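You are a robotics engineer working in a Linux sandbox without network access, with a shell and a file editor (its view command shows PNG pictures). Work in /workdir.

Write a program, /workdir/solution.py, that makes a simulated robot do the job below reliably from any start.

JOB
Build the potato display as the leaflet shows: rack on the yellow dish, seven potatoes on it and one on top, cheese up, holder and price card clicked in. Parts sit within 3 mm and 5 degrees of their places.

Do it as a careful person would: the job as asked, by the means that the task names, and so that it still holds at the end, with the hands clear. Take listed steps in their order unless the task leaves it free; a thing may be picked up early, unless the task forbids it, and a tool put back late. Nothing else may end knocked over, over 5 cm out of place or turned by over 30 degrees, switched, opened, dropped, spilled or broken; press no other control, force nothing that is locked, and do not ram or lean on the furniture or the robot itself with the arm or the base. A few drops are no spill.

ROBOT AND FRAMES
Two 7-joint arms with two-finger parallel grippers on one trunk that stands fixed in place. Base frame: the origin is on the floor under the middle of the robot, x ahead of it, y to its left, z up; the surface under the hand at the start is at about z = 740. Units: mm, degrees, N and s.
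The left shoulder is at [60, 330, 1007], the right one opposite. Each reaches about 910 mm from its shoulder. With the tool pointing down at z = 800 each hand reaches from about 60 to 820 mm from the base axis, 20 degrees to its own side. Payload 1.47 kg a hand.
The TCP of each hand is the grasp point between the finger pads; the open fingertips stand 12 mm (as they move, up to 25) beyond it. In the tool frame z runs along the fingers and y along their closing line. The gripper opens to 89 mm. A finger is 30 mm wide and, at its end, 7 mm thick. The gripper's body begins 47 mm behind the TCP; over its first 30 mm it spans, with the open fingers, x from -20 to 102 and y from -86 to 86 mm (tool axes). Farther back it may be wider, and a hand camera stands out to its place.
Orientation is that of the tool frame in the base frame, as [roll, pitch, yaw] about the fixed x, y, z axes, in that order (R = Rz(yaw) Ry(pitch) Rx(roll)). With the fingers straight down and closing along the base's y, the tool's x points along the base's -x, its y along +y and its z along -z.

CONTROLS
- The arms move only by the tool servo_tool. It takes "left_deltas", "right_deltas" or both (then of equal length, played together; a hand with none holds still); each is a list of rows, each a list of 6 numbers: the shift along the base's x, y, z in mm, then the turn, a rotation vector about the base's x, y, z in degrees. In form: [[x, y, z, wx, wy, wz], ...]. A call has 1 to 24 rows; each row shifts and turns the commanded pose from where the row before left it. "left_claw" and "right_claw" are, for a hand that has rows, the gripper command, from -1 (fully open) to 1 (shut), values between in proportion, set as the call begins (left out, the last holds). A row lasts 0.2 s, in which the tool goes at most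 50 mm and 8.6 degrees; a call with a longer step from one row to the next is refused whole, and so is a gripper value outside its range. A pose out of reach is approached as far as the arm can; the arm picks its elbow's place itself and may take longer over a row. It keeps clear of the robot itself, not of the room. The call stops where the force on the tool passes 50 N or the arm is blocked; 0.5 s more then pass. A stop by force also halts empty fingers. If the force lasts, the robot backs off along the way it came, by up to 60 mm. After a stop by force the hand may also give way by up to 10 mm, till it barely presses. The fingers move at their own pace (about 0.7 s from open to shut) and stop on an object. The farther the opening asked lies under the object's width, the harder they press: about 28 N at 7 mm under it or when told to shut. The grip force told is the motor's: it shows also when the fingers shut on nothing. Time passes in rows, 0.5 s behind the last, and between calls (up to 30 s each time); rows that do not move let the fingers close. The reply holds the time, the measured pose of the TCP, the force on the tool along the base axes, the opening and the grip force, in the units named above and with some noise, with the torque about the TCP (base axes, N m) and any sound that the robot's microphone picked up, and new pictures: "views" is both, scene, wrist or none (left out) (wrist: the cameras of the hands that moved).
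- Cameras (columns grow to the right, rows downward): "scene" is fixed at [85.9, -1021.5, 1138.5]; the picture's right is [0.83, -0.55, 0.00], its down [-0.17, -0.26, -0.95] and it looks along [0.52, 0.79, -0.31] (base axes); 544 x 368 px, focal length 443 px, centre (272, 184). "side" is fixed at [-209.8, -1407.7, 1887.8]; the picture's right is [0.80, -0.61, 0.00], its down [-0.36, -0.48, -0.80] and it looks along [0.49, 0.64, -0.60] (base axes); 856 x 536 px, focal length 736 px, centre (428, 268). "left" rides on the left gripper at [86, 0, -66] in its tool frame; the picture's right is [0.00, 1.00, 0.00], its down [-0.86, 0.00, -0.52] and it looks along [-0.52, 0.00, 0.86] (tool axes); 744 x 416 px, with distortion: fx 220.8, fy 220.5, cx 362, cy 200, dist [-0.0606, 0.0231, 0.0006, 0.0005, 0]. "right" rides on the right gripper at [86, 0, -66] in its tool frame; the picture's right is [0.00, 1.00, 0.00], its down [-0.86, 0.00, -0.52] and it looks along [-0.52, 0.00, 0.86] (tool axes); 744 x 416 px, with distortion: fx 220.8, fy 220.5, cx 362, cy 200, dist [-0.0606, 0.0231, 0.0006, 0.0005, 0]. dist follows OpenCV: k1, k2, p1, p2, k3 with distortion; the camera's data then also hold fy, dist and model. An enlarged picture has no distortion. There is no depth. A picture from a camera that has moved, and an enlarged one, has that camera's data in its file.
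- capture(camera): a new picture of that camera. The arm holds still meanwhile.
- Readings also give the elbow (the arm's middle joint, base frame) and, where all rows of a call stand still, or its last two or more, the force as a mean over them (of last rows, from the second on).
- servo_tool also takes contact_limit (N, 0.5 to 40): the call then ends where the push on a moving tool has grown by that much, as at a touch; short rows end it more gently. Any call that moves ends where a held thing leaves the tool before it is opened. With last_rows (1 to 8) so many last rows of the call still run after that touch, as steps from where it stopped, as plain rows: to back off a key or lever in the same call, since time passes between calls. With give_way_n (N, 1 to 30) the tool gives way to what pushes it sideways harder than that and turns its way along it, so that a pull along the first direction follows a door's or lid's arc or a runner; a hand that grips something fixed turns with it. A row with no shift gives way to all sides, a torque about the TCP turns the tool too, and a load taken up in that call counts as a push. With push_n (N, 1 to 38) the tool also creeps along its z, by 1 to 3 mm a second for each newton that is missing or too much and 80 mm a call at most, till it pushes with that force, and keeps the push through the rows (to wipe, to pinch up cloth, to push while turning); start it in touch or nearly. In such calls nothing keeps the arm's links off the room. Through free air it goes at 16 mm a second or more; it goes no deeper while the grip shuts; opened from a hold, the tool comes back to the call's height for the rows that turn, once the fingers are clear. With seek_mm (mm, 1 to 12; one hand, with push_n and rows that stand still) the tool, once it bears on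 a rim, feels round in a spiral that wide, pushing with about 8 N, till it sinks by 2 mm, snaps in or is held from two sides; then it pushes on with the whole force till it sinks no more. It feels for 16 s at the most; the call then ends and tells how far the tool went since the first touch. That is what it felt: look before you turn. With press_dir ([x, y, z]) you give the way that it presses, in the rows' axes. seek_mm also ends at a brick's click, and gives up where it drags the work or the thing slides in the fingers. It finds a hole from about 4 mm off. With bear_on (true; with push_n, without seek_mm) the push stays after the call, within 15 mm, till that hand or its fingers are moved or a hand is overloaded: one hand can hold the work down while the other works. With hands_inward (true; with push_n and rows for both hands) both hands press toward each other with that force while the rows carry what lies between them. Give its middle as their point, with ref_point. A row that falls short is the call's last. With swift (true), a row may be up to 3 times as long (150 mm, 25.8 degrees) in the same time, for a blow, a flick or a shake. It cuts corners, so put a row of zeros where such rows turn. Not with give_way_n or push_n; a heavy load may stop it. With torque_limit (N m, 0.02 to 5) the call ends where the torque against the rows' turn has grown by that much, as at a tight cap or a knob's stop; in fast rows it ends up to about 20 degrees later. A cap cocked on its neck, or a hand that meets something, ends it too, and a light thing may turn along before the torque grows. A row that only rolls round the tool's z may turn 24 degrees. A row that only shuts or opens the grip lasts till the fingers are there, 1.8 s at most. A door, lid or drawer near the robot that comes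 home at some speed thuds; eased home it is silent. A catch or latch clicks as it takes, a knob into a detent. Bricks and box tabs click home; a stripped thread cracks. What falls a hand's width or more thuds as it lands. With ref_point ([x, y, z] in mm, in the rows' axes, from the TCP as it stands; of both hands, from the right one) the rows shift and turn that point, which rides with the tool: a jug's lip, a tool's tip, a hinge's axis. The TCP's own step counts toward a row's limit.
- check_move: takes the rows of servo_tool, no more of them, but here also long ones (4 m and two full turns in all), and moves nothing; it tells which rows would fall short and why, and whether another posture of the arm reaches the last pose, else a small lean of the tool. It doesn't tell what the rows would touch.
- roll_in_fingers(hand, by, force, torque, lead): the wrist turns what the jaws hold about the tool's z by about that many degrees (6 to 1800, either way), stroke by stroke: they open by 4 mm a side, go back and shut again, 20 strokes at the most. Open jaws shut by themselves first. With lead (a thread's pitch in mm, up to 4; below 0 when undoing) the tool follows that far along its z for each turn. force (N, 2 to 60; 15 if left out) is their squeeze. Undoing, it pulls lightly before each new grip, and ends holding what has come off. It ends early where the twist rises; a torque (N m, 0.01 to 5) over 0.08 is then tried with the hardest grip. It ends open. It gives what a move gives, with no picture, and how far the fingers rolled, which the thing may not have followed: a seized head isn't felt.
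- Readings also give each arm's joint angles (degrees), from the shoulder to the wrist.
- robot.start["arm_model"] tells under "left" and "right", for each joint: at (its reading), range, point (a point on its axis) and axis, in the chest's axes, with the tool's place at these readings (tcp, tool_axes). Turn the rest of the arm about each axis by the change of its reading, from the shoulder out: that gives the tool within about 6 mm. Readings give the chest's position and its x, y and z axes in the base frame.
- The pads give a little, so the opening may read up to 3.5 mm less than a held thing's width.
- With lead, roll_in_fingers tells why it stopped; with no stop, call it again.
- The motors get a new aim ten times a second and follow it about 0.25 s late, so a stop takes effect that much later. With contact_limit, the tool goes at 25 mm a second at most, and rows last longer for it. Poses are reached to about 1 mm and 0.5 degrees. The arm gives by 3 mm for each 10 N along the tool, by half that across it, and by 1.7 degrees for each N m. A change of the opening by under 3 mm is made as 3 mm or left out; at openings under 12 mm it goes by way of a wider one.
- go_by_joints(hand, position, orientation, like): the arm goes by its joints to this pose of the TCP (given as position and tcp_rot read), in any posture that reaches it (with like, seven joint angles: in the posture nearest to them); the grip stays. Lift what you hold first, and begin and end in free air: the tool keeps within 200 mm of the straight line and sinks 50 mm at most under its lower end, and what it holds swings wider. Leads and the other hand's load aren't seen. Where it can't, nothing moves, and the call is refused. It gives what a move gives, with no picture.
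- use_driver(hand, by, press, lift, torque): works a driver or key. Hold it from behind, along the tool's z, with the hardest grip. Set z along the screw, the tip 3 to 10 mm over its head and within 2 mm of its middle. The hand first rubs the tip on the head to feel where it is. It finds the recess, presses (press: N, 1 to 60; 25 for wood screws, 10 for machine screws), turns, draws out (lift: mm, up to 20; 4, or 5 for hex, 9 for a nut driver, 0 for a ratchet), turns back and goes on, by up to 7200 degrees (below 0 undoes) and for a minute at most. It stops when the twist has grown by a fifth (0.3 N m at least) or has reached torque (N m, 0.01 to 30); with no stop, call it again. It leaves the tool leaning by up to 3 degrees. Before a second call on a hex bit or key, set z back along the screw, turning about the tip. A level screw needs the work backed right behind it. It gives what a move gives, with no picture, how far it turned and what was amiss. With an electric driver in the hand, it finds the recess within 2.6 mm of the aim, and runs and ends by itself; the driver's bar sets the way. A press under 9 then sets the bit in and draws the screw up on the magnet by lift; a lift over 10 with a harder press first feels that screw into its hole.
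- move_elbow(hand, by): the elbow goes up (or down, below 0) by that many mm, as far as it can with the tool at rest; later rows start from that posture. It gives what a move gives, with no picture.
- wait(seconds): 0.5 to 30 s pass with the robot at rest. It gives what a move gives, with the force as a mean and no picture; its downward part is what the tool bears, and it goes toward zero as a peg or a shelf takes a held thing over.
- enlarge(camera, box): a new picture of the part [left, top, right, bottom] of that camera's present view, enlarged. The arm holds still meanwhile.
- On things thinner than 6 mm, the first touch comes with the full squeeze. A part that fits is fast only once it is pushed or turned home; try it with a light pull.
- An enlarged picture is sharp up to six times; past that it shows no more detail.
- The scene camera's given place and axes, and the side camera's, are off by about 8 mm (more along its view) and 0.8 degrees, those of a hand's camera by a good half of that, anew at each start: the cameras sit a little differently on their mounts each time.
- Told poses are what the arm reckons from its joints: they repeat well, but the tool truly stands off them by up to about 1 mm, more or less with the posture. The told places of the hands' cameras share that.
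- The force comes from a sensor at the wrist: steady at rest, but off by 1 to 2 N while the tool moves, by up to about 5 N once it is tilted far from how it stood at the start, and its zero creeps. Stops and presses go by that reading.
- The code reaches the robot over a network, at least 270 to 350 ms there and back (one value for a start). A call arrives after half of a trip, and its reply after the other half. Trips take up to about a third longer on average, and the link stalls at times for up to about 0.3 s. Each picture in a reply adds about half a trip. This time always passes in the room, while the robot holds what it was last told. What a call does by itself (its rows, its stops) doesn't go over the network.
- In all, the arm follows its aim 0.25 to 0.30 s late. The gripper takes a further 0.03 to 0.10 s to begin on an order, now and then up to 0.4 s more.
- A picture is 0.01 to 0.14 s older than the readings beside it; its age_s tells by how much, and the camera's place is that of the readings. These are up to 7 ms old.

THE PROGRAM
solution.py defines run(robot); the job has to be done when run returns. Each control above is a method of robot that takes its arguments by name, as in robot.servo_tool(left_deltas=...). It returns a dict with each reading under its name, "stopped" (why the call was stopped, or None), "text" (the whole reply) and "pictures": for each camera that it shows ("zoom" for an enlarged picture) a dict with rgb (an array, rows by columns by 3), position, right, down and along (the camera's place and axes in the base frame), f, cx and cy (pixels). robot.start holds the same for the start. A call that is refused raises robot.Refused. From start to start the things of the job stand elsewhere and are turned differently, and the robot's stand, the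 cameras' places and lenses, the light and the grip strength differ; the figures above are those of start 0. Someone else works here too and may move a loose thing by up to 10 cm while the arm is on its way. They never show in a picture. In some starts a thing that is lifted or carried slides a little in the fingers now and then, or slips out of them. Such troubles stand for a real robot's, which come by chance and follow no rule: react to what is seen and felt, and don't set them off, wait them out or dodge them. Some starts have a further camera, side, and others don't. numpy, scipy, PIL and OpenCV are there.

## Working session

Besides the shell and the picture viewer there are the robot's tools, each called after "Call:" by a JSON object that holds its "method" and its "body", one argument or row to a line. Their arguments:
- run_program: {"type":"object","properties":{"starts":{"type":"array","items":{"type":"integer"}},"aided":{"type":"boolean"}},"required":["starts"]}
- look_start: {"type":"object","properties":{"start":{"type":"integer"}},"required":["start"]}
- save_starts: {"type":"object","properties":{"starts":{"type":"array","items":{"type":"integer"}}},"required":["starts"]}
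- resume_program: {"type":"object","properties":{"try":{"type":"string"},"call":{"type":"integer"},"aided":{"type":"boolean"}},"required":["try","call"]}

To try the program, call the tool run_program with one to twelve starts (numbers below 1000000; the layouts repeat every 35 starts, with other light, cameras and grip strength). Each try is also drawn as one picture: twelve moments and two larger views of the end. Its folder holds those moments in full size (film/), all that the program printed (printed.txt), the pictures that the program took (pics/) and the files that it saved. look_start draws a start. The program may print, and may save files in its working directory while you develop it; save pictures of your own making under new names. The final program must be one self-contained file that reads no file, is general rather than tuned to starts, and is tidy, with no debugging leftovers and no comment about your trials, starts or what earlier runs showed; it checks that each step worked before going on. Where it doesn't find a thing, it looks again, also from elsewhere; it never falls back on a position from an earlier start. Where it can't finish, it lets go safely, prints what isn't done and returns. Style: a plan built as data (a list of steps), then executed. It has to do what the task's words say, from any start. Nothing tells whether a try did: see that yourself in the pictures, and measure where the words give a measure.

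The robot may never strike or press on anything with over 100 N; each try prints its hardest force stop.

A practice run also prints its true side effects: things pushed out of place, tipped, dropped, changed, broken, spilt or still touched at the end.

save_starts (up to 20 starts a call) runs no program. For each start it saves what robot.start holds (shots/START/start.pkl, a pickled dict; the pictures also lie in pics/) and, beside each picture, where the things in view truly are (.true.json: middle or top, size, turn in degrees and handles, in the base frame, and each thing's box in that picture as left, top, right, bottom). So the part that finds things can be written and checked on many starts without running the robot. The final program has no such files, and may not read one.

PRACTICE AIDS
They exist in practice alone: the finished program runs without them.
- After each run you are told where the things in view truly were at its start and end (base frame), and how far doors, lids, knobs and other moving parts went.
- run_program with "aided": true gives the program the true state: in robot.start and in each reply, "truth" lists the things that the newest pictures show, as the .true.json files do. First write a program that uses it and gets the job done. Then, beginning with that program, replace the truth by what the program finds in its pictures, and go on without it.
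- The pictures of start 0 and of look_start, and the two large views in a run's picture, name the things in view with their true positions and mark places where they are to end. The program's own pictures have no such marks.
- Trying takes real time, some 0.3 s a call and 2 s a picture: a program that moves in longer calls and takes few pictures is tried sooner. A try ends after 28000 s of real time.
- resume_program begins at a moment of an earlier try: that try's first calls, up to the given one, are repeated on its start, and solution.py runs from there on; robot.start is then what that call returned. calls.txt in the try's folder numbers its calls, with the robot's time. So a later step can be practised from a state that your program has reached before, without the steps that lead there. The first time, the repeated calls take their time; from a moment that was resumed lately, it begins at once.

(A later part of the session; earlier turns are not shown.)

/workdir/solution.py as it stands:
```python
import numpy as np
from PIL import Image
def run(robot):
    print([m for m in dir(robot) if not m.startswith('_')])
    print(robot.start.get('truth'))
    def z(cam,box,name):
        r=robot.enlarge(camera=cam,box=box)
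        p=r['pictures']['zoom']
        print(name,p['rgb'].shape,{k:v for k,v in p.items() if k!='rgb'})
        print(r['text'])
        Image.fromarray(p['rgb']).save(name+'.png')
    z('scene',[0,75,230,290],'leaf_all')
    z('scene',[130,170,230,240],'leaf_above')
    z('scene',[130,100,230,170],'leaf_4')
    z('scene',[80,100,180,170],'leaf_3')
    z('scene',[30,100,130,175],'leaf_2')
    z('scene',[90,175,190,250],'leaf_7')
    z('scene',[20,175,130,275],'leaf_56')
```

Call:
{"method": "run_program", "body": {
  "starts": [10],
  "aided": true
}}

```text
start 10: the program ran to its end; ended at 4 s after 7 calls; force stops 0; side effects: none; picture: runs/002_start10/film.png
truly, at the start (base frame, mm): square yellow dish middle [636.0, -175.0, 776.0], turned -92.0 degrees; potato rack middle [581.0, -522.0, 765.0], turned 87.0 degrees; cheese potato middle [468.0, 82.0, 764.0], turned 177.0 degrees; cheese potato middle [478.0, 167.0, 764.0], turned 170.0 degrees; cheese potato middle [485.0, 250.0, 764.0], turned -5.0 degrees; cheese potato middle [565.0, 71.0, 764.0], turned 174.0 degrees; cheese potato middle [572.0, 153.0, 764.0], turned -10.0 degrees; cheese potato middle [584.0, 242.0, 764.0], turned 179.0 degrees; cheese potato middle [661.0, 57.0, 764.0], turned -2.0 degrees; cheese potato middle [672.0, 146.0, 764.0], turned 172.0 degrees; card holder middle [850.0, -399.0, 811.0], turned -109.0 degrees; cheese potato price card middle [814.0, -509.0, 781.0], turned -109.0 degrees; dark baking tray middle [574.0, 155.0, 746.0], turned -96.0 degrees; uncapped kale pouch middle [557.0, 400.0, 806.0], turned -87.0 degrees; uncapped kale pouch middle [627.0, 400.0, 806.0], turned -92.0 degrees; uncapped kale pouch middle [697.0, 400.0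, 806.0], turned -89.0 degrees
truly, at the end (base frame, mm): square yellow dish middle [636.0, -175.0, 776.0], turned -92.0 degrees; potato rack middle [581.0, -522.0, 765.0], turned 87.0 degrees; cheese potato middle [468.0, 82.0, 764.0], turned 177.0 degrees; cheese potato middle [478.0, 167.0, 764.0], turned 170.0 degrees; cheese potato middle [485.0, 250.0, 764.0], turned -5.0 degrees; cheese potato middle [565.0, 71.0, 764.0], turned 174.0 degrees; cheese potato middle [572.0, 153.0, 764.0], turned -10.0 degrees; cheese potato middle [584.0, 242.0, 764.0], turned 179.0 degrees; cheese potato middle [661.0, 57.0, 764.0], turned -2.0 degrees; cheese potato middle [672.0, 146.0, 764.0], turned 172.0 degrees; card holder middle [850.0, -399.0, 811.0], turned -109.0 degrees; cheese potato price card middle [814.0, -509.0, 781.0], turned -109.0 degrees; dark baking tray middle [574.0, 155.0, 746.0], turned -96.0 degrees; uncapped kale pouch middle [557.0, 400.0, 806.0], turned -87.0 degrees; uncapped kale pouch middle [627.0, 400.0, 806.0], turned -92.0 degrees; uncapped kale pouch middle [697.0, 400.0, 806.0], turned -89.0 degrees
ze': [88.0, 36.0, 124.0], 'yaw': -87.0, 'tilt': 0, 'foot_top_z': [744.0, 868.0]}, {'name': 'uncapped kale pouch', 'centre': [627.0, 400.0, 806.0], 'size': [88.0, 36.0, 124.0], 'yaw': -92.0, 'tilt': 0, 'foot_top_z': [744.0, 868.0]}, {'name': 'uncapped kale pouch', 'centre': [697.0, 400.0, 806.0], 'size': [88.0, 36.0, 124.0], 'yaw': -89.0, 'tilt': 0, 'foot_top_z': [744.0, 868.0]}]
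leaf_all (368, 544, 3) {'position': array([ 130.7,  657.7, 1078.7]), 'right': array([-0.8259, -0.5638,  0.    ]), 'down': array([-0.1579,  0.2313, -0.96  ]), 'along': array([ 0.5412, -0.7929, -0.28  ]), 'f': 865.3, 'cx': 465.6, 'cy': 186.6, 'age_s': 0.063}
1.71 times; it has an f, cx and cy of its own
leaf_above (368, 544, 3) {'position': array([ 130.7,  657.7, 1078.7]), 'right': array([-0.8259, -0.5638,  0.    ]), 'down': array([-0.1579,  0.2313, -0.96  ]), 'along': array([ 0.5412, -0.7929, -0.28  ]), 'f': 2657.7, 'cx': 755.7, 'cy': 73.6, 'age_s': 0.048}
5.26 times; it has an f, cx and cy of its own
leaf_4 (368, 544, 3) {'position': array([ 130.7,  657.7, 1078.7]), 'right': array([-0.8259, -0.5638,  0.    ]), 'down': array([-0.1579,  0.2313, -0.96  ]), 'along': array([ 0.5412, -0.7929, -0.28  ]), 'f': 2657.7, 'cx': 755.7, 'cy': 441.6, 'age_s': 0.053}
5.26 times; it has an f, cx and cy of its own
leaf_3 (368, 544, 3) {'position': array([ 130.7,  657.7, 1078.7]), 'right': array([-0.8259, -0.5638,  0.    ]), 'down': array([-0.1579,  0.2313, -0.96  ]), 'along': array([ 0.5412, -0.7929, -0.28  ]), 'f': 2657.7, 'cx': 1018.5, 'cy': 441.6, 'age_s': 0.051}
5.26 times; it has an f, cx and cy of its own
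leaf_2 (368, 544, 3) {'position': array([ 130.7,  657.7, 1078.7]), 'right': array([-0.8259, -0.5638,  0.    ]), 'down': array([-0.1579,  0.2313, -0.96  ]), 'along': array([ 0.5412, -0.7929, -0.28  ]), 'f': 2480.5, 'cx': 1214.1, 'cy': 412.2, 'age_s': 0.065}
4.91 times; it has an f, cx and cy of its own
leaf_7 (368, 544, 3) {'position': array([ 130.7,  657.7, 1078.7]), 'right': array([-0.8259, -0.5638,  0.    ]), 'down': array([-0.1579,  0.2313, -0.96  ]), 'along': array([ 0.5412, -0.7929, -0.28  ]), 'f': 2480.5, 'cx': 919.7, 'cy': 44.2, 'age_s': 0.09}
4.91 times; it has an f, cx and cy of its own
leaf_56 (368, 544, 3) {'position': array([ 130.7,  657.7, 1078.7]), 'right': array([-0.8259, -0.5638,  0.    ]), 'down': array([-0.1579,  0.2313, -0.96  ]), 'along': array([ 0.5412, -0.7929, -0.28  ]), 'f': 1860.4, 'cx': 997.0, 'cy': 33.1, 'age_s': 0.095}
3.68 times; it has an f, cx and cy of its own
```

```bash
cd /workdir; ls -R runs | head -50; head -c 1500 runs/002_start10/printed.txt; python3 -c "
from PIL import Image
d='runs/002_start10/'
n=['leaf_all','leaf_above','leaf_4','leaf_3','leaf_2','leaf_7','leaf_56']
W=Image.new('RGB',(544*3,368*3))
for i,k in enumerate(n): W.paste(Image.open(d+k+'.png'),((i%3)*544,(i//3)*368))
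W.save('pics/leaf.png')
"
```

```text
runs:
002_start10

runs/002_start10:
calls.txt
film
film.png
leaf_2.png
leaf_3.png
leaf_4.png
leaf_56.png
leaf_7.png
leaf_above.png
leaf_all.png
pics
printed.txt
solution.py

runs/002_start10/film:
00_0s.png
01_0s.png
02_0s.png
03_0s.png
04_0s.png
05_0s.png
06_4s.png
07_4s.png
08_4s.png
09_4s.png
10_4s.png
11_4s.png

runs/002_start10/pics:
000_left.json
000_left.png
000_right.json
000_right.png
000_scene.json
000_scene.png
000_side.json
000_side.png
001_zoom.json
001_zoom.png
002_zoom.json
002_zoom.png
003_zoom.json
003_zoom.png
004_zoom.json
004_zoom.png
005_zoom.json
['Refused', 'start']
[{'name': 'square yellow dish', 'centre': [636.0, -175.0, 776.0], 'size': [270.0, 270.0, 71.0], 'yaw': -92.0, 'tilt': 0, 'foot_top_z': [740.0, 811.0]}, {'name': 'potato rack', 'centre': [581.0, -522.0, 765.0], 'size': [237.0, 235.0, 51.0], 'yaw': 87.0, 'tilt': 0, 'foot_top_z': [739.0, 790.0]}, {'name': 'cheese potato', 'centre': [468.0, 82.0, 764.0], 'size': [67.0, 53.0, 40.0], 'yaw': 177.0, 'tilt': 0, 'foot_top_z': [744.0, 783.0]}, {'name': 'cheese potato', 'centre': [478.0, 167.0, 764.0], 'size': [67.0, 53.0, 40.0], 'yaw': 170.0, 'tilt': 0, 'foot_top_z': [744.0, 783.0]}, {'name': 'cheese potato', 'centre': [485.0, 250.0, 764.0], 'size': [67.0, 53.0, 40.0], 'yaw': -5.0, 'tilt': 0, 'foot_top_z': [744.0, 783.0]}, {'name': 'cheese potato', 'centre': [565.0, 71.0, 764.0], 'size': [67.0, 53.0, 40.0], 'yaw': 174.0, 'tilt': 0, 'foot_top_z': [744.0, 783.0]}, {'name': 'cheese potato', 'centre': [572.0, 153.0, 764.0], 'size': [67.0, 53.0, 40.0], 'yaw': -10.0, 'tilt': 0, 'foot_top_z': [744.0, 783.0]}, {'name': 'cheese potato', 'centre': [584.0, 242.0, 764.0], 'size': [67.0, 53.0, 40.0], 'yaw': 179.0, 'tilt': 0, 'foot_top_z': [744.0, 783.0]}, {'name': 'cheese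 potato', 'centre': [661.0, 57.0, 764.0], 'size': [67.0, 53.0, 40.0], 'yaw': -2.0, 'tilt': 0, 'foot_top_z': [744.0, 783.0]}, {'name': 'cheese potato', 'centre': [672.0, 146.0, 764.0], 'size': [67.0, 53.0, 40.0], 'yaw': 172.0, 'tilt': 0, 'foot_top_z': [744.0, 783.0]}, {'name': 'card holder', 'centre': [850.0, -39
```

View /workdir/pics/leaf.png

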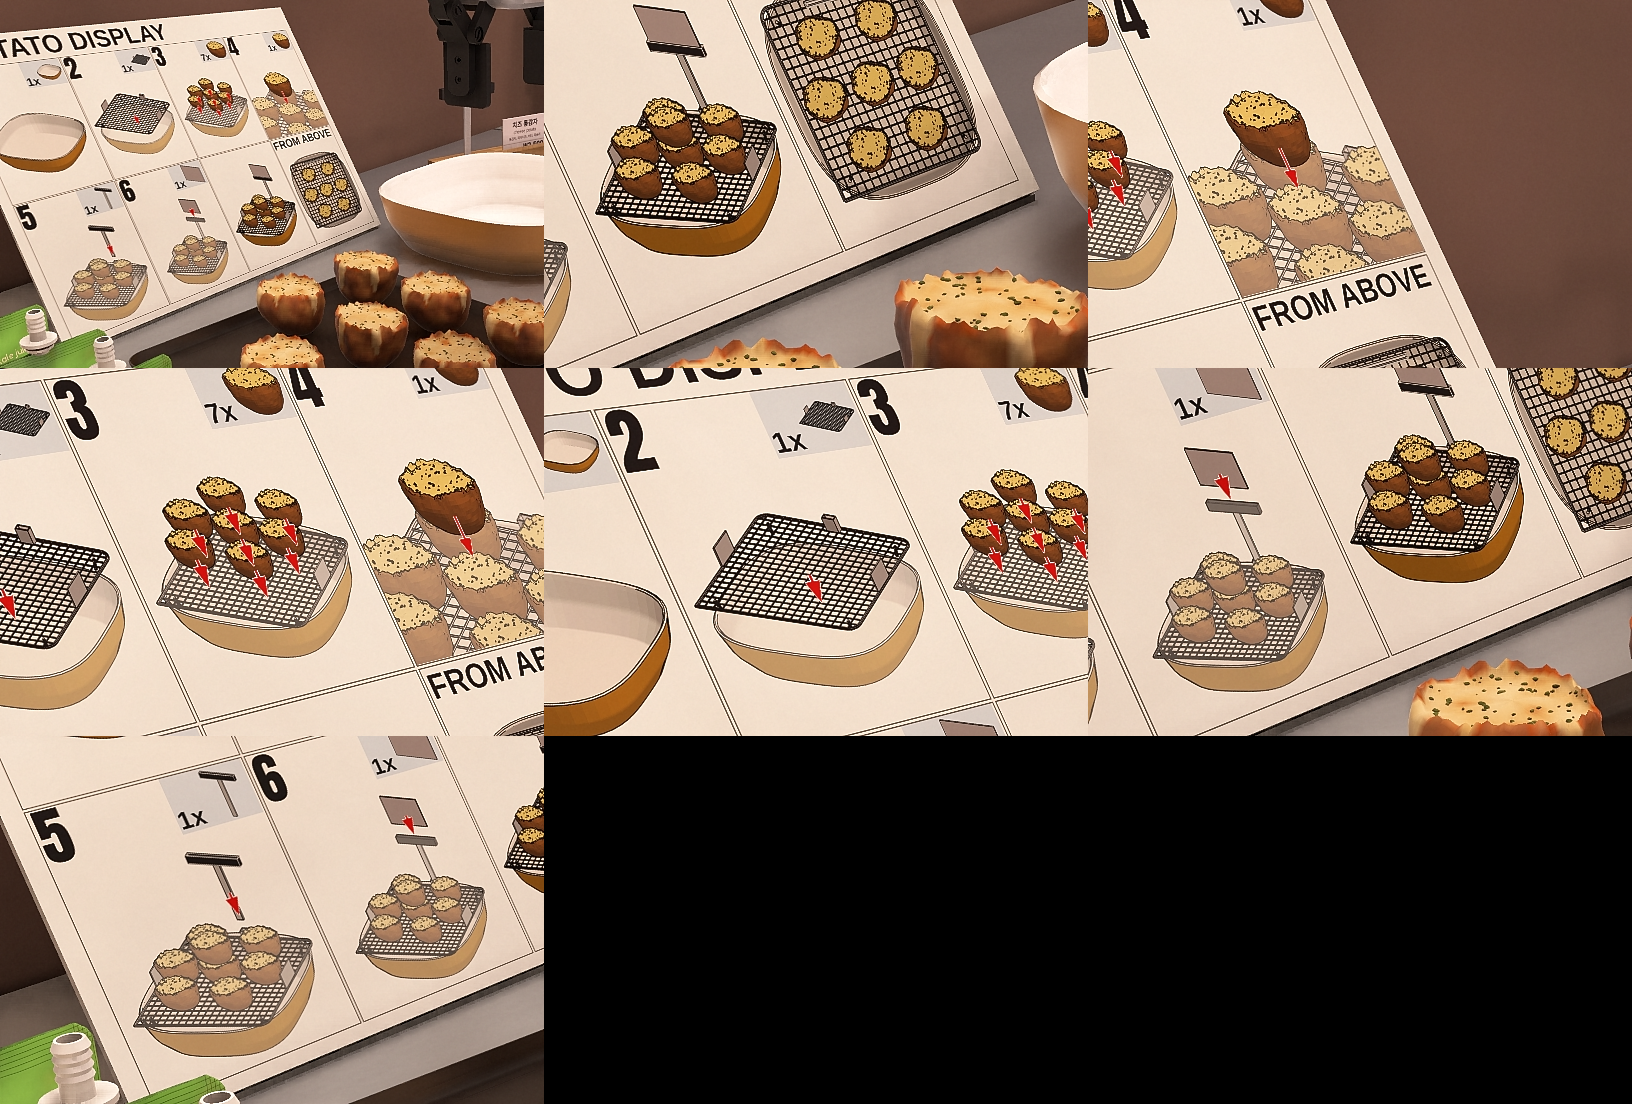

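View /workdir/runs/002_start10/film.png

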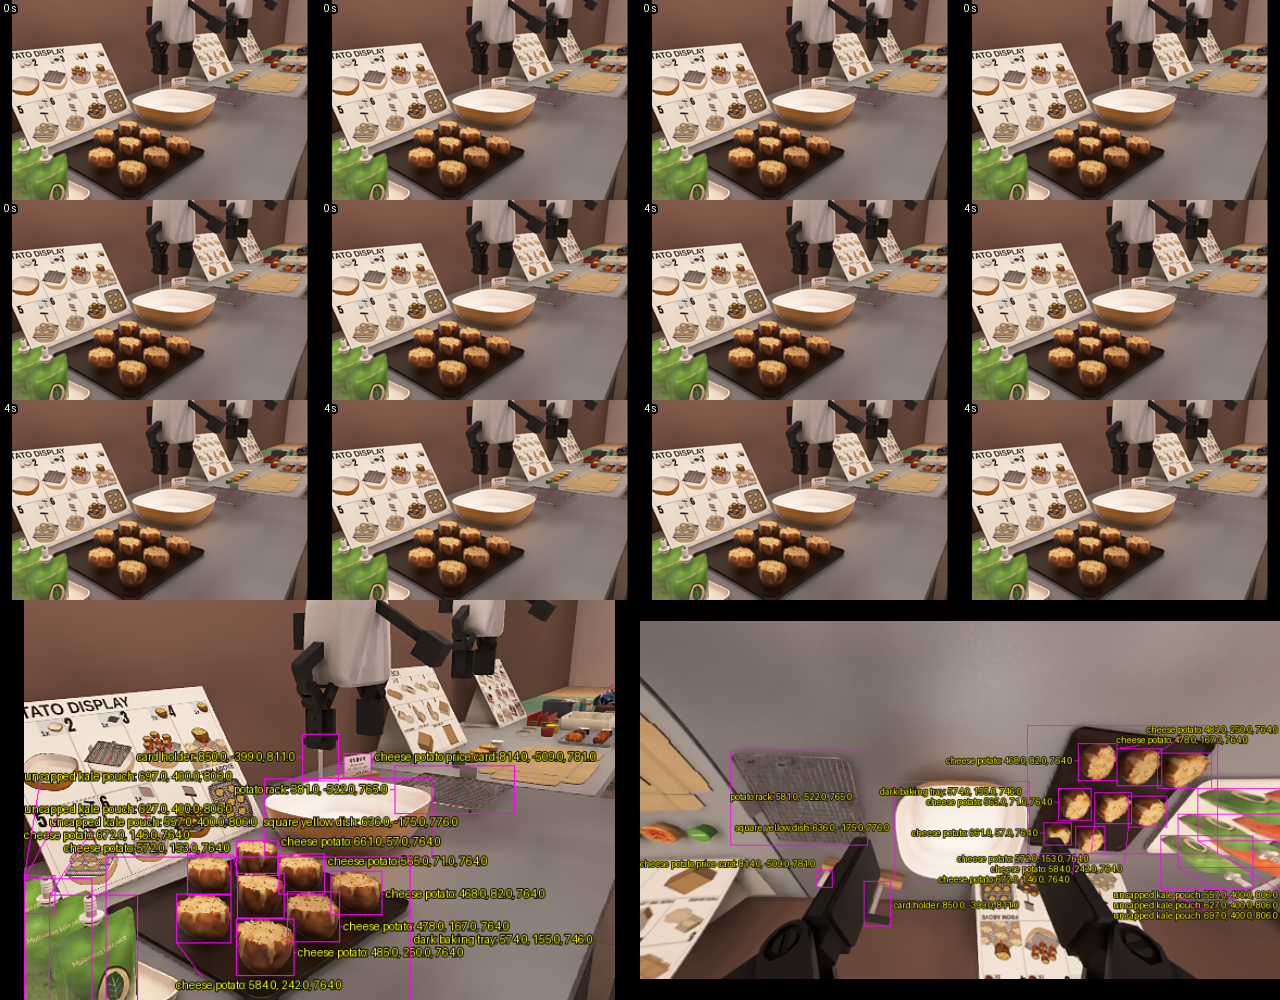

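```bash
mkdir -p /workdir/dev; cd /workdir; cat > dev/util.py <<'EOF'
import json, glob, pickle, os
import numpy as np, cv2
from PIL import Image
def load(path):
    path=path.replace('.png','').replace('.json','')
    d=json.load(open(path+'.json'))
    for k in ('position','right','down','along','dist'):
        if k in d: d[k]=np.array(d[k],float)
    d['rgb']=np.array(Image.open(path+'.png').convert('RGB'))
    return d
def Rcam(p):
    R=np.array([p['right'],p['down'],p['along']],float)
    u,s,vt=np.linalg.svd(R); return u@vt
def K(p): return np.array([[p['f'],0,p['cx']],[0,p.get('fy',p['f']),p['cy']],[0,0,1.]])
def proj(p,X):
    X=np.atleast_2d(np.asarray(X,float)); c=(X-p['position'])@Rcam(p).T
    x=c[:,0]/c[:,2]; y=c[:,1]/c[:,2]
    if p.get('dist') is not None:
        k1,k2,p1,p2,k3=p['dist']; r2=x*x+y*y; g=1+k1*r2+k2*r2*r2+k3*r2**3
        x,y=x*g+2*p1*x*y+p2*(r2+2*x*x), y*g+p1*(r2+2*y*y)+2*p2*x*y
    return np.c_[p['f']*x+p['cx'],p.get('fy',p['f'])*y+p['cy']]
def rays(p,uv):
    uv=np.atleast_2d(np.asarray(uv,float))
    d=p.get('dist')
    n=cv2.undistortPointsIter(uv.reshape(-1,1,2),K(p),None if d is None else np.array(d),None,None,(3,50,1e-9)).reshape(-1,2)
    r=np.c_[n,np.ones(len(n))]@Rcam(p)
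    return r/np.linalg.norm(r,axis=1,keepdims=True)
def back(p,uv,z):
    r=rays(p,uv); t=(z-p['position'][2])/r[:,2]
    return p['position']+r*t[:,None]
def tri(obs):
    A=np.zeros((3,3)); b=np.zeros(3)
    for p,uv in obs:
        r=rays(p,uv)[0]; M=np.eye(3)-np.outer(r,r); A+=M; b+=M@p['position']
    return np.linalg.solve(A,b)
def sheet(ims,cols,out,scale=1.0):
    ims=[Image.open(i).convert('RGB') if isinstance(i,str) else Image.fromarray(i) for i in ims]
    if scale!=1: ims=[i.resize((int(i.width*scale),int(i.height*scale)),Image.LANCZOS) for i in ims]
    w=max(i.width for i in ims); h=max(i.height for i in ims)
    W=Image.new('RGB',(w*cols,h*((len(ims)+cols-1)//cols)))
    for k,i in enumerate(ims): W.paste(i,((k%cols)*w,(k//cols)*h))
    W.save(out)
def truth(s):
    things={}
    for f in glob.glob(f'/workdir/shots/{s}/pics/*.true.json'):
        for t in json.load(open(f))['things']: things[(t['name'],tuple(t['centre']))]=t
    return list(things.values())
EOF
cd dev; python3 -c "
from util import *
sc=load('../shots/0/pics/000_scene'); sd=load('../shots/0/pics/000_side'); l=load('../shots/0/pics/000_left'); r=load('../shots/0/pics/000_right')
print('top left',tri([(sc,(260,73)),(sd,(383,93))]))
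print('top right',tri([(sc,(351,90)),(sd,(484,143))]))
print('bottom',back(l,[(268,278),(398,278)],745),back(r,[(360,292),(540,281)],745))
sheet([f'../shots/{s}/pics/000_{c}.png' for s in (0,2,12,18) for c in ('right','left')],2,'../pics/a.png')
"

```

```text
top left [ 887.71056513  255.97385879 1028.5715104 ]
top right [ 951.29230446 -113.65355763 1002.29349446]
bottom [[787.12811884 -47.4055589  745.        ]
 [784.70532046 279.83795946 745.        ]] [[ 816.82036442 -156.53594972  745.        ]
 [ 782.82703336  276.068822    745.        ]]
```

View /workdir/pics/a.png

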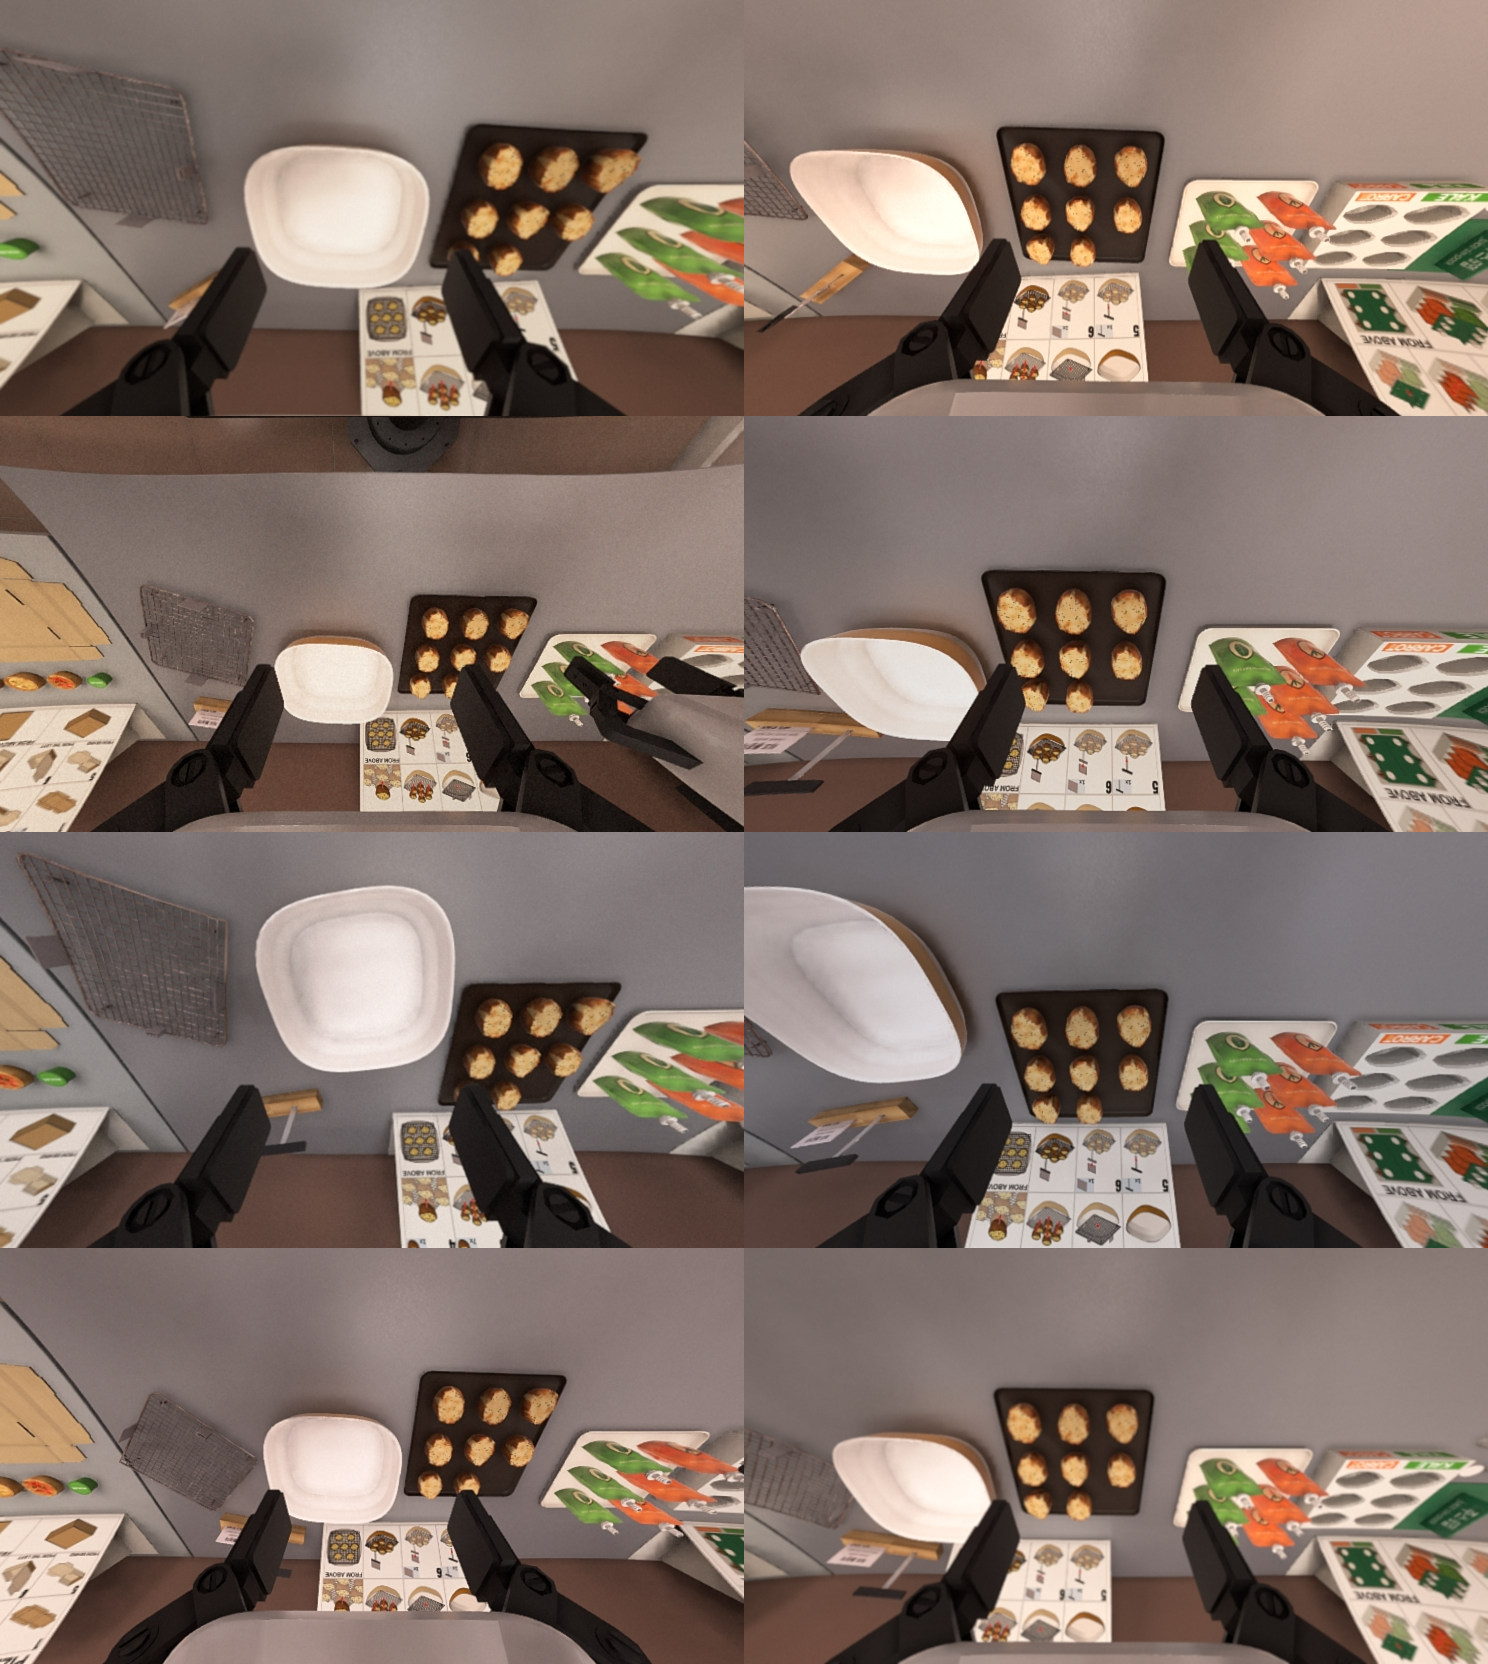

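```bash
cd /workdir; cat > dev/base0.py <<'EOF'
import numpy as np, cv2, pickle, json
from scipy.spatial.transform import Rotation as Rot
from PIL import Image
DOWN=np.diag([-1.,1,-1])
def Rz(a): return Rot.from_euler('z',a,degrees=True).as_matrix()
def Ry(a): return Rot.from_euler('y',a,degrees=True).as_matrix()
def Rx(a): return Rot.from_euler('x',a,degrees=True).as_matrix()
CAM=np.array([86.,0,-66])
class B:
    def __init__(s,robot):
        s.r=robot; s.last=robot.start; s.log={}; s.truth=robot.start.get('truth')
    def upd(s,r):
        if 'left_position' in r: s.last=r
        return r
    def pose(s,h):
        return np.array(s.last[h+'_position'],float), Rot.from_euler('xyz',s.last[h+'_tcp_rot'],degrees=True).as_matrix()
    def rows(s,h,p,R,step=40,turn=7):
        p0,R0=s.pose(h); d=np.array(p,float)-p0; w=Rot.from_matrix(R@R0.T).as_rotvec(degrees=True)
        n=int(max(1,np.ceil(np.linalg.norm(d)/step),np.ceil(np.linalg.norm(w)/turn)))
        return [list(np.r_[d,w]/n)]*n
    def move(s,h,p,R=None,step=40,turn=7,claw=None,say=False,**kw):
        if R is None: R=s.pose(h)[1]
        rows=s.rows(h,p,R,step,turn)
        while rows:
            a={h+'_deltas':[[float(x) for x in r] for r in rows[:24]]}; rows=rows[24:]
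            if claw is not None: a[h+'_claw']=claw
            r=s.upd(s.r.servo_tool(**a,**kw))
            if r['stopped']: print('STOP',r['stopped']); break
        p1,R1=s.pose(h)
        e=np.linalg.norm(p1-p); er=np.degrees(Rot.from_matrix(R1@R.T).magnitude())
        if say or e>2 or er>1: print('move',h,np.round(p,1),'->',p1,'err',round(e,1),round(er,1),'F',r[h+'_contact_force'],'T',r[h+'_wrist_torque'],'w',r[h+'_width'],r[h+'_gripper_force'],r[h+'_joint angles'], [l for l in r['text'].split('\n') if not l.startswith(('left_','right_','chest','clock'))])
        return r
    def claw(s,h,c,n=4):
        r=s.upd(s.r.servo_tool(**{h+'_deltas':[[0]*6]*n,h+'_claw':c})); s.say(h,'claw %.2f'%c); return r
    def say(s,h,t=''):
        r=s.last; print(t,h,r[h+'_position'],r[h+'_tcp_rot'],'F',r[h+'_contact_force'],'T',r[h+'_wrist_torque'],'w',r[h+'_width'],r[h+'_gripper_force'],[l for l in r['text'].split('\n') if not l.startswith(('left_','right_','chest','clock'))])
    def keep(s,p,name,r):
        Image.fromarray(p['rgb']).save(name+'.png')
        d={k:(v.tolist() if hasattr(v,'tolist') else v) for k,v in p.items() if k!='rgb'}
        d['state']={k:v for k,v in s.last.items() if k.startswith(('left_','right_'))}
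        d['truth']=r.get('truth')
        json.dump(d,open(name+'.json','w'))
        return p
    def cap(s,c,name):
        r=s.r.capture(camera=c); return s.keep(r['pictures'][c],name,r)
    def zoom(s,c,box,name):
        r=s.r.enlarge(camera=c,box=[int(round(b)) for b in box]); return s.keep(r['pictures']['zoom'],name,r)
    def zoom_at(s,c,p,X,half,name):
        Rm=np.array([p['right'],p['down'],p['along']]); q=Rm@(np.array(X)-p['position'])
        u=p['cx']+p['f']*q[0]/q[2]; v=p['cy']+p['f']*q[1]/q[2]; h=p['f']*half/q[2]
        H,W=p['rgb'].shape[:2]
        return s.zoom(c,[max(0,u-h),max(0,v-h),min(W,u+h),min(H,v+h)],name)
    def look(s,h,X,dist,R):
        along=R@np.array([-0.52,0,0.86]); c=np.array(X)-dist*along
        return s.move(h,c-R@CAM,R)
    def thing(s,name): return [t for t in s.truth if t['name']==name]
EOF
cat > dev/e1.py <<'EOF'
def run(robot):
    b=B(robot); h='right'
    R=Ry(-32)@DOWN
    X=[818,-105,810]
    b.look(h,X,200,R)
    p=b.cap(h,'leaf0'); print(robot.capture(camera=h).keys())
    b.zoom_at(h,p,X,75,'leaf1')
    b.zoom_at(h,p,X,35,'leaf2')
    for i,(dy,dz) in enumerate([(0,25),(0,-25),(25,0),(-25,0)]):
        b.zoom_at(h,p,[818+dz*0.46,-105+dy,810+dz],32,'leaf3_%d'%i)
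    b.zoom_at(h,p,[818,0,810],65,'leaf4')
    b.move(h,[560,-186,1000],DOWN)
    d=b.thing('square yellow dish')[0]['centre']
    b.look(h,[d[0],d[1],811],260,Ry(15)@DOWN)
    p=b.cap(h,'dish0'); b.zoom_at(h,p,d,160,'dish1')
    k=b.thing('potato rack')[0]['centre']
    b.look(h,[k[0],k[1],760],260,Ry(15)@DOWN)
    p=b.cap(h,'rack0'); b.zoom_at(h,p,k,160,'rack1')
    for i,(dx,dy) in enumerate([(1,0),(-1,0),(0,1),(0,-1),(1,1),(-1,-1),(0,0)]):
        q=np.array(k)+Rz(-11)@[dx*100,dy*105,0]
        b.zoom_at(h,p,q,35,'rack2_%d'%i)
    c=b.thing('card holder')[0]['centre']; c2=b.thing('cheese potato price card')[0]['centre']
    m=(np.array(c)+c2)/2
    b.look(h,m,260,Rz(10)@Ry(-10)@DOWN)
    p=b.cap(h,'hold0'); b.zoom_at(h,p,c,80,'hold1'); b.zoom_at(h,p,c2,60,'hold2'); b.zoom_at(h,p,[c[0],c[1],870],40,'hold3')
EOF
cat dev/base0.py dev/e1.py > solution.py
```

```text
(no output)
```

Call:
{"method": "run_program", "body": {
  "starts": [0],
  "aided": true
}}

```text
start 0: the program ran to its end; ended at 30 s after 29 calls; force stops 0; side effects: none; picture: runs/003_start0/film.png
truly, at the start (base frame, mm): square yellow dish middle [575.0, -186.0, 776.0], turned -93.0 degrees; potato rack middle [471.0, -529.0, 765.0], turned -11.0 degrees; cheese potato middle [476.0, 61.0, 764.0], turned -179.0 degrees; cheese potato middle [479.0, 146.0, 764.0], turned 174.0 degrees; cheese potato middle [480.0, 229.0, 764.0], turned -1.0 degrees; cheese potato middle [574.0, 57.0, 764.0], turned 178.0 degrees; cheese potato middle [575.0, 140.0, 764.0], turned -6.0 degrees; cheese potato middle [580.0, 229.0, 764.0], turned -177.0 degrees; cheese potato middle [670.0, 50.0, 764.0], turned 2.0 degrees; cheese potato middle [675.0, 139.0, 764.0], turned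 176.0 degrees; card holder middle [769.0, -467.0, 811.0], turned -55.0 degrees; cheese potato price card middle [836.0, -561.0, 781.0], turned -55.0 degrees; dark baking tray middle [576.0, 141.0, 746.0], turned -92.0 degrees; uncapped kale pouch middle [557.0, 400.0, 806.0], turned -87.0 degrees; uncapped kale pouch middle [627.0, 400.0, 806.0], turned -92.0 degrees; uncapped kale pouch middle [697.0, 400.0, 806.0], turned -89.0 degrees
truly, at the end (base frame, mm): square yellow dish middle [575.0, -186.0, 776.0], turned -93.0 degrees; potato rack middle [471.0, -529.0, 765.0], turned -11.0 degrees; cheese potato middle [476.0, 61.0, 764.0], turned -179.0 degrees; cheese potato middle [479.0, 146.0, 764.0], turned 174.0 degrees; cheese potato middle [480.0, 229.0, 764.0], turned -1.0 degrees; cheese potato middle [574.0, 57.0, 764.0], turned 178.0 degrees; cheese potato middle [575.0, 140.0, 764.0], turned -6.0 degrees; cheese potato middle [580.0, 229.0, 764.0], turned -177.0 degrees; cheese potato middle [670.0, 50.0, 764.0], turned 2.0 degrees; cheese potato middle [675.0, 139.0, 764.0], turned 176.0 degrees; card holder middle [769.0, -467.0, 811.0], turned -55.0 degrees; cheese potato price card middle [836.0, -561.0, 781.0], turned -55.0 degrees; slotted block middle [803.0, -513.0, 754.0], turned -55.0 degrees; dark baking tray middle [576.0, 141.0, 746.0], turned -92.0 degrees; uncapped kale pouch middle [557.0, 400.0, 806.0], turned -87.0 degrees; pickle tub middle [672.0, -840.0, 750.0], turned -90.0 degrees
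truly, parts that move: pizza box inner wall turns from 90 (shut) to 0 (open) degrees: 0 at the start, 0 to 0 on the way, 0 at the end; pizza box wall top turns from 90 (shut) to 0 (open) degrees: -0 at the start, -0 to -0 on the way, -0 at the end; pizza box front wall turns from 90 (shut) to 0 (open) degrees: -0 at the start, -0 to -0 on the way, -0 at the end
dict_keys(['stopped', 'text', 'taken', 'truth', 'pictures'])
move right [ 727.8 -527.2  942.7] -> [ 689.4 -528.3  938.9] err 38.6 3.8 F [0.3, 0.2, 0.1] T [-0.03, 0.04, -0.01] w 88.7 0.1 [-57.5, 82.8, 108.3, 69.1, -89.7, 103.1, -175.6] ['right hand out of reach, approached as far as the arm can: row 7 (row 7: joint 7 at its end (1 is at the shoulder); short by 38.0 mm and 4.0 degrees)', "right joints allow a turn about the tool's z of: [350.0, 0.0]"]
```

```bash
cd /workdir/dev; python3 -c "
from util import *
d='../runs/003_start0/'
sheet([d+n+'.png' for n in ['leaf0','leaf1','leaf2','leaf4','leaf3_0','leaf3_1','leaf3_2','leaf3_3']],2,'../pics/a.png')
sheet([d+n+'.png' for n in ['dish0','dish1','rack0','rack1','hold0','hold1','hold2','hold3']],2,'../pics/b.png')
sheet([d+'rack2_%d.png'%n for n in range(7)],2,'../pics/c.png')
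"; cat ../runs/003_start0/calls.txt | cut -c1-200 | head -8; cat ../runs/003_start0/leaf1.json | cut -c1-600
```

```text
1 2.7 s servo_tool
2 3.0 s capture
3 3.7 s capture
4 4.4 s enlarge
5 5.1 s enlarge
6 5.8 s enlarge
7 6.5 s enlarge
8 7.3 s enlarge
{"position": [638.3, -104.3, 901.0], "right": [0.0031, 1.0, -0.0], "down": [0.4504, -0.0013, 0.8928], "along": [0.8928, -0.0027, -0.4504], "f": 548.3, "cx": 372.1, "cy": 209.9, "age_s": 0.081, "state": {"left_position": [421.7, 190.3, 1045.0], "left_tcp_rot": [-180.0, 0.1, -179.9], "left_contact_force": [0.2, -0.1, -0.1], "left_wrist_torque": [0.02, 0.04, 0.02], "left_width": 88.7, "left_gripper_force": 0.0, "left_joint angles": [38.8, -18.5, -15.2, 122.2, -5.0, 75.8, -154.3], "left_elbow": [32.9, 369.0, 1300.9], "right_position": [746.4, -104.6, 890.0], "right_tcp_rot": [-179.9, 31.9, 179.9],
```

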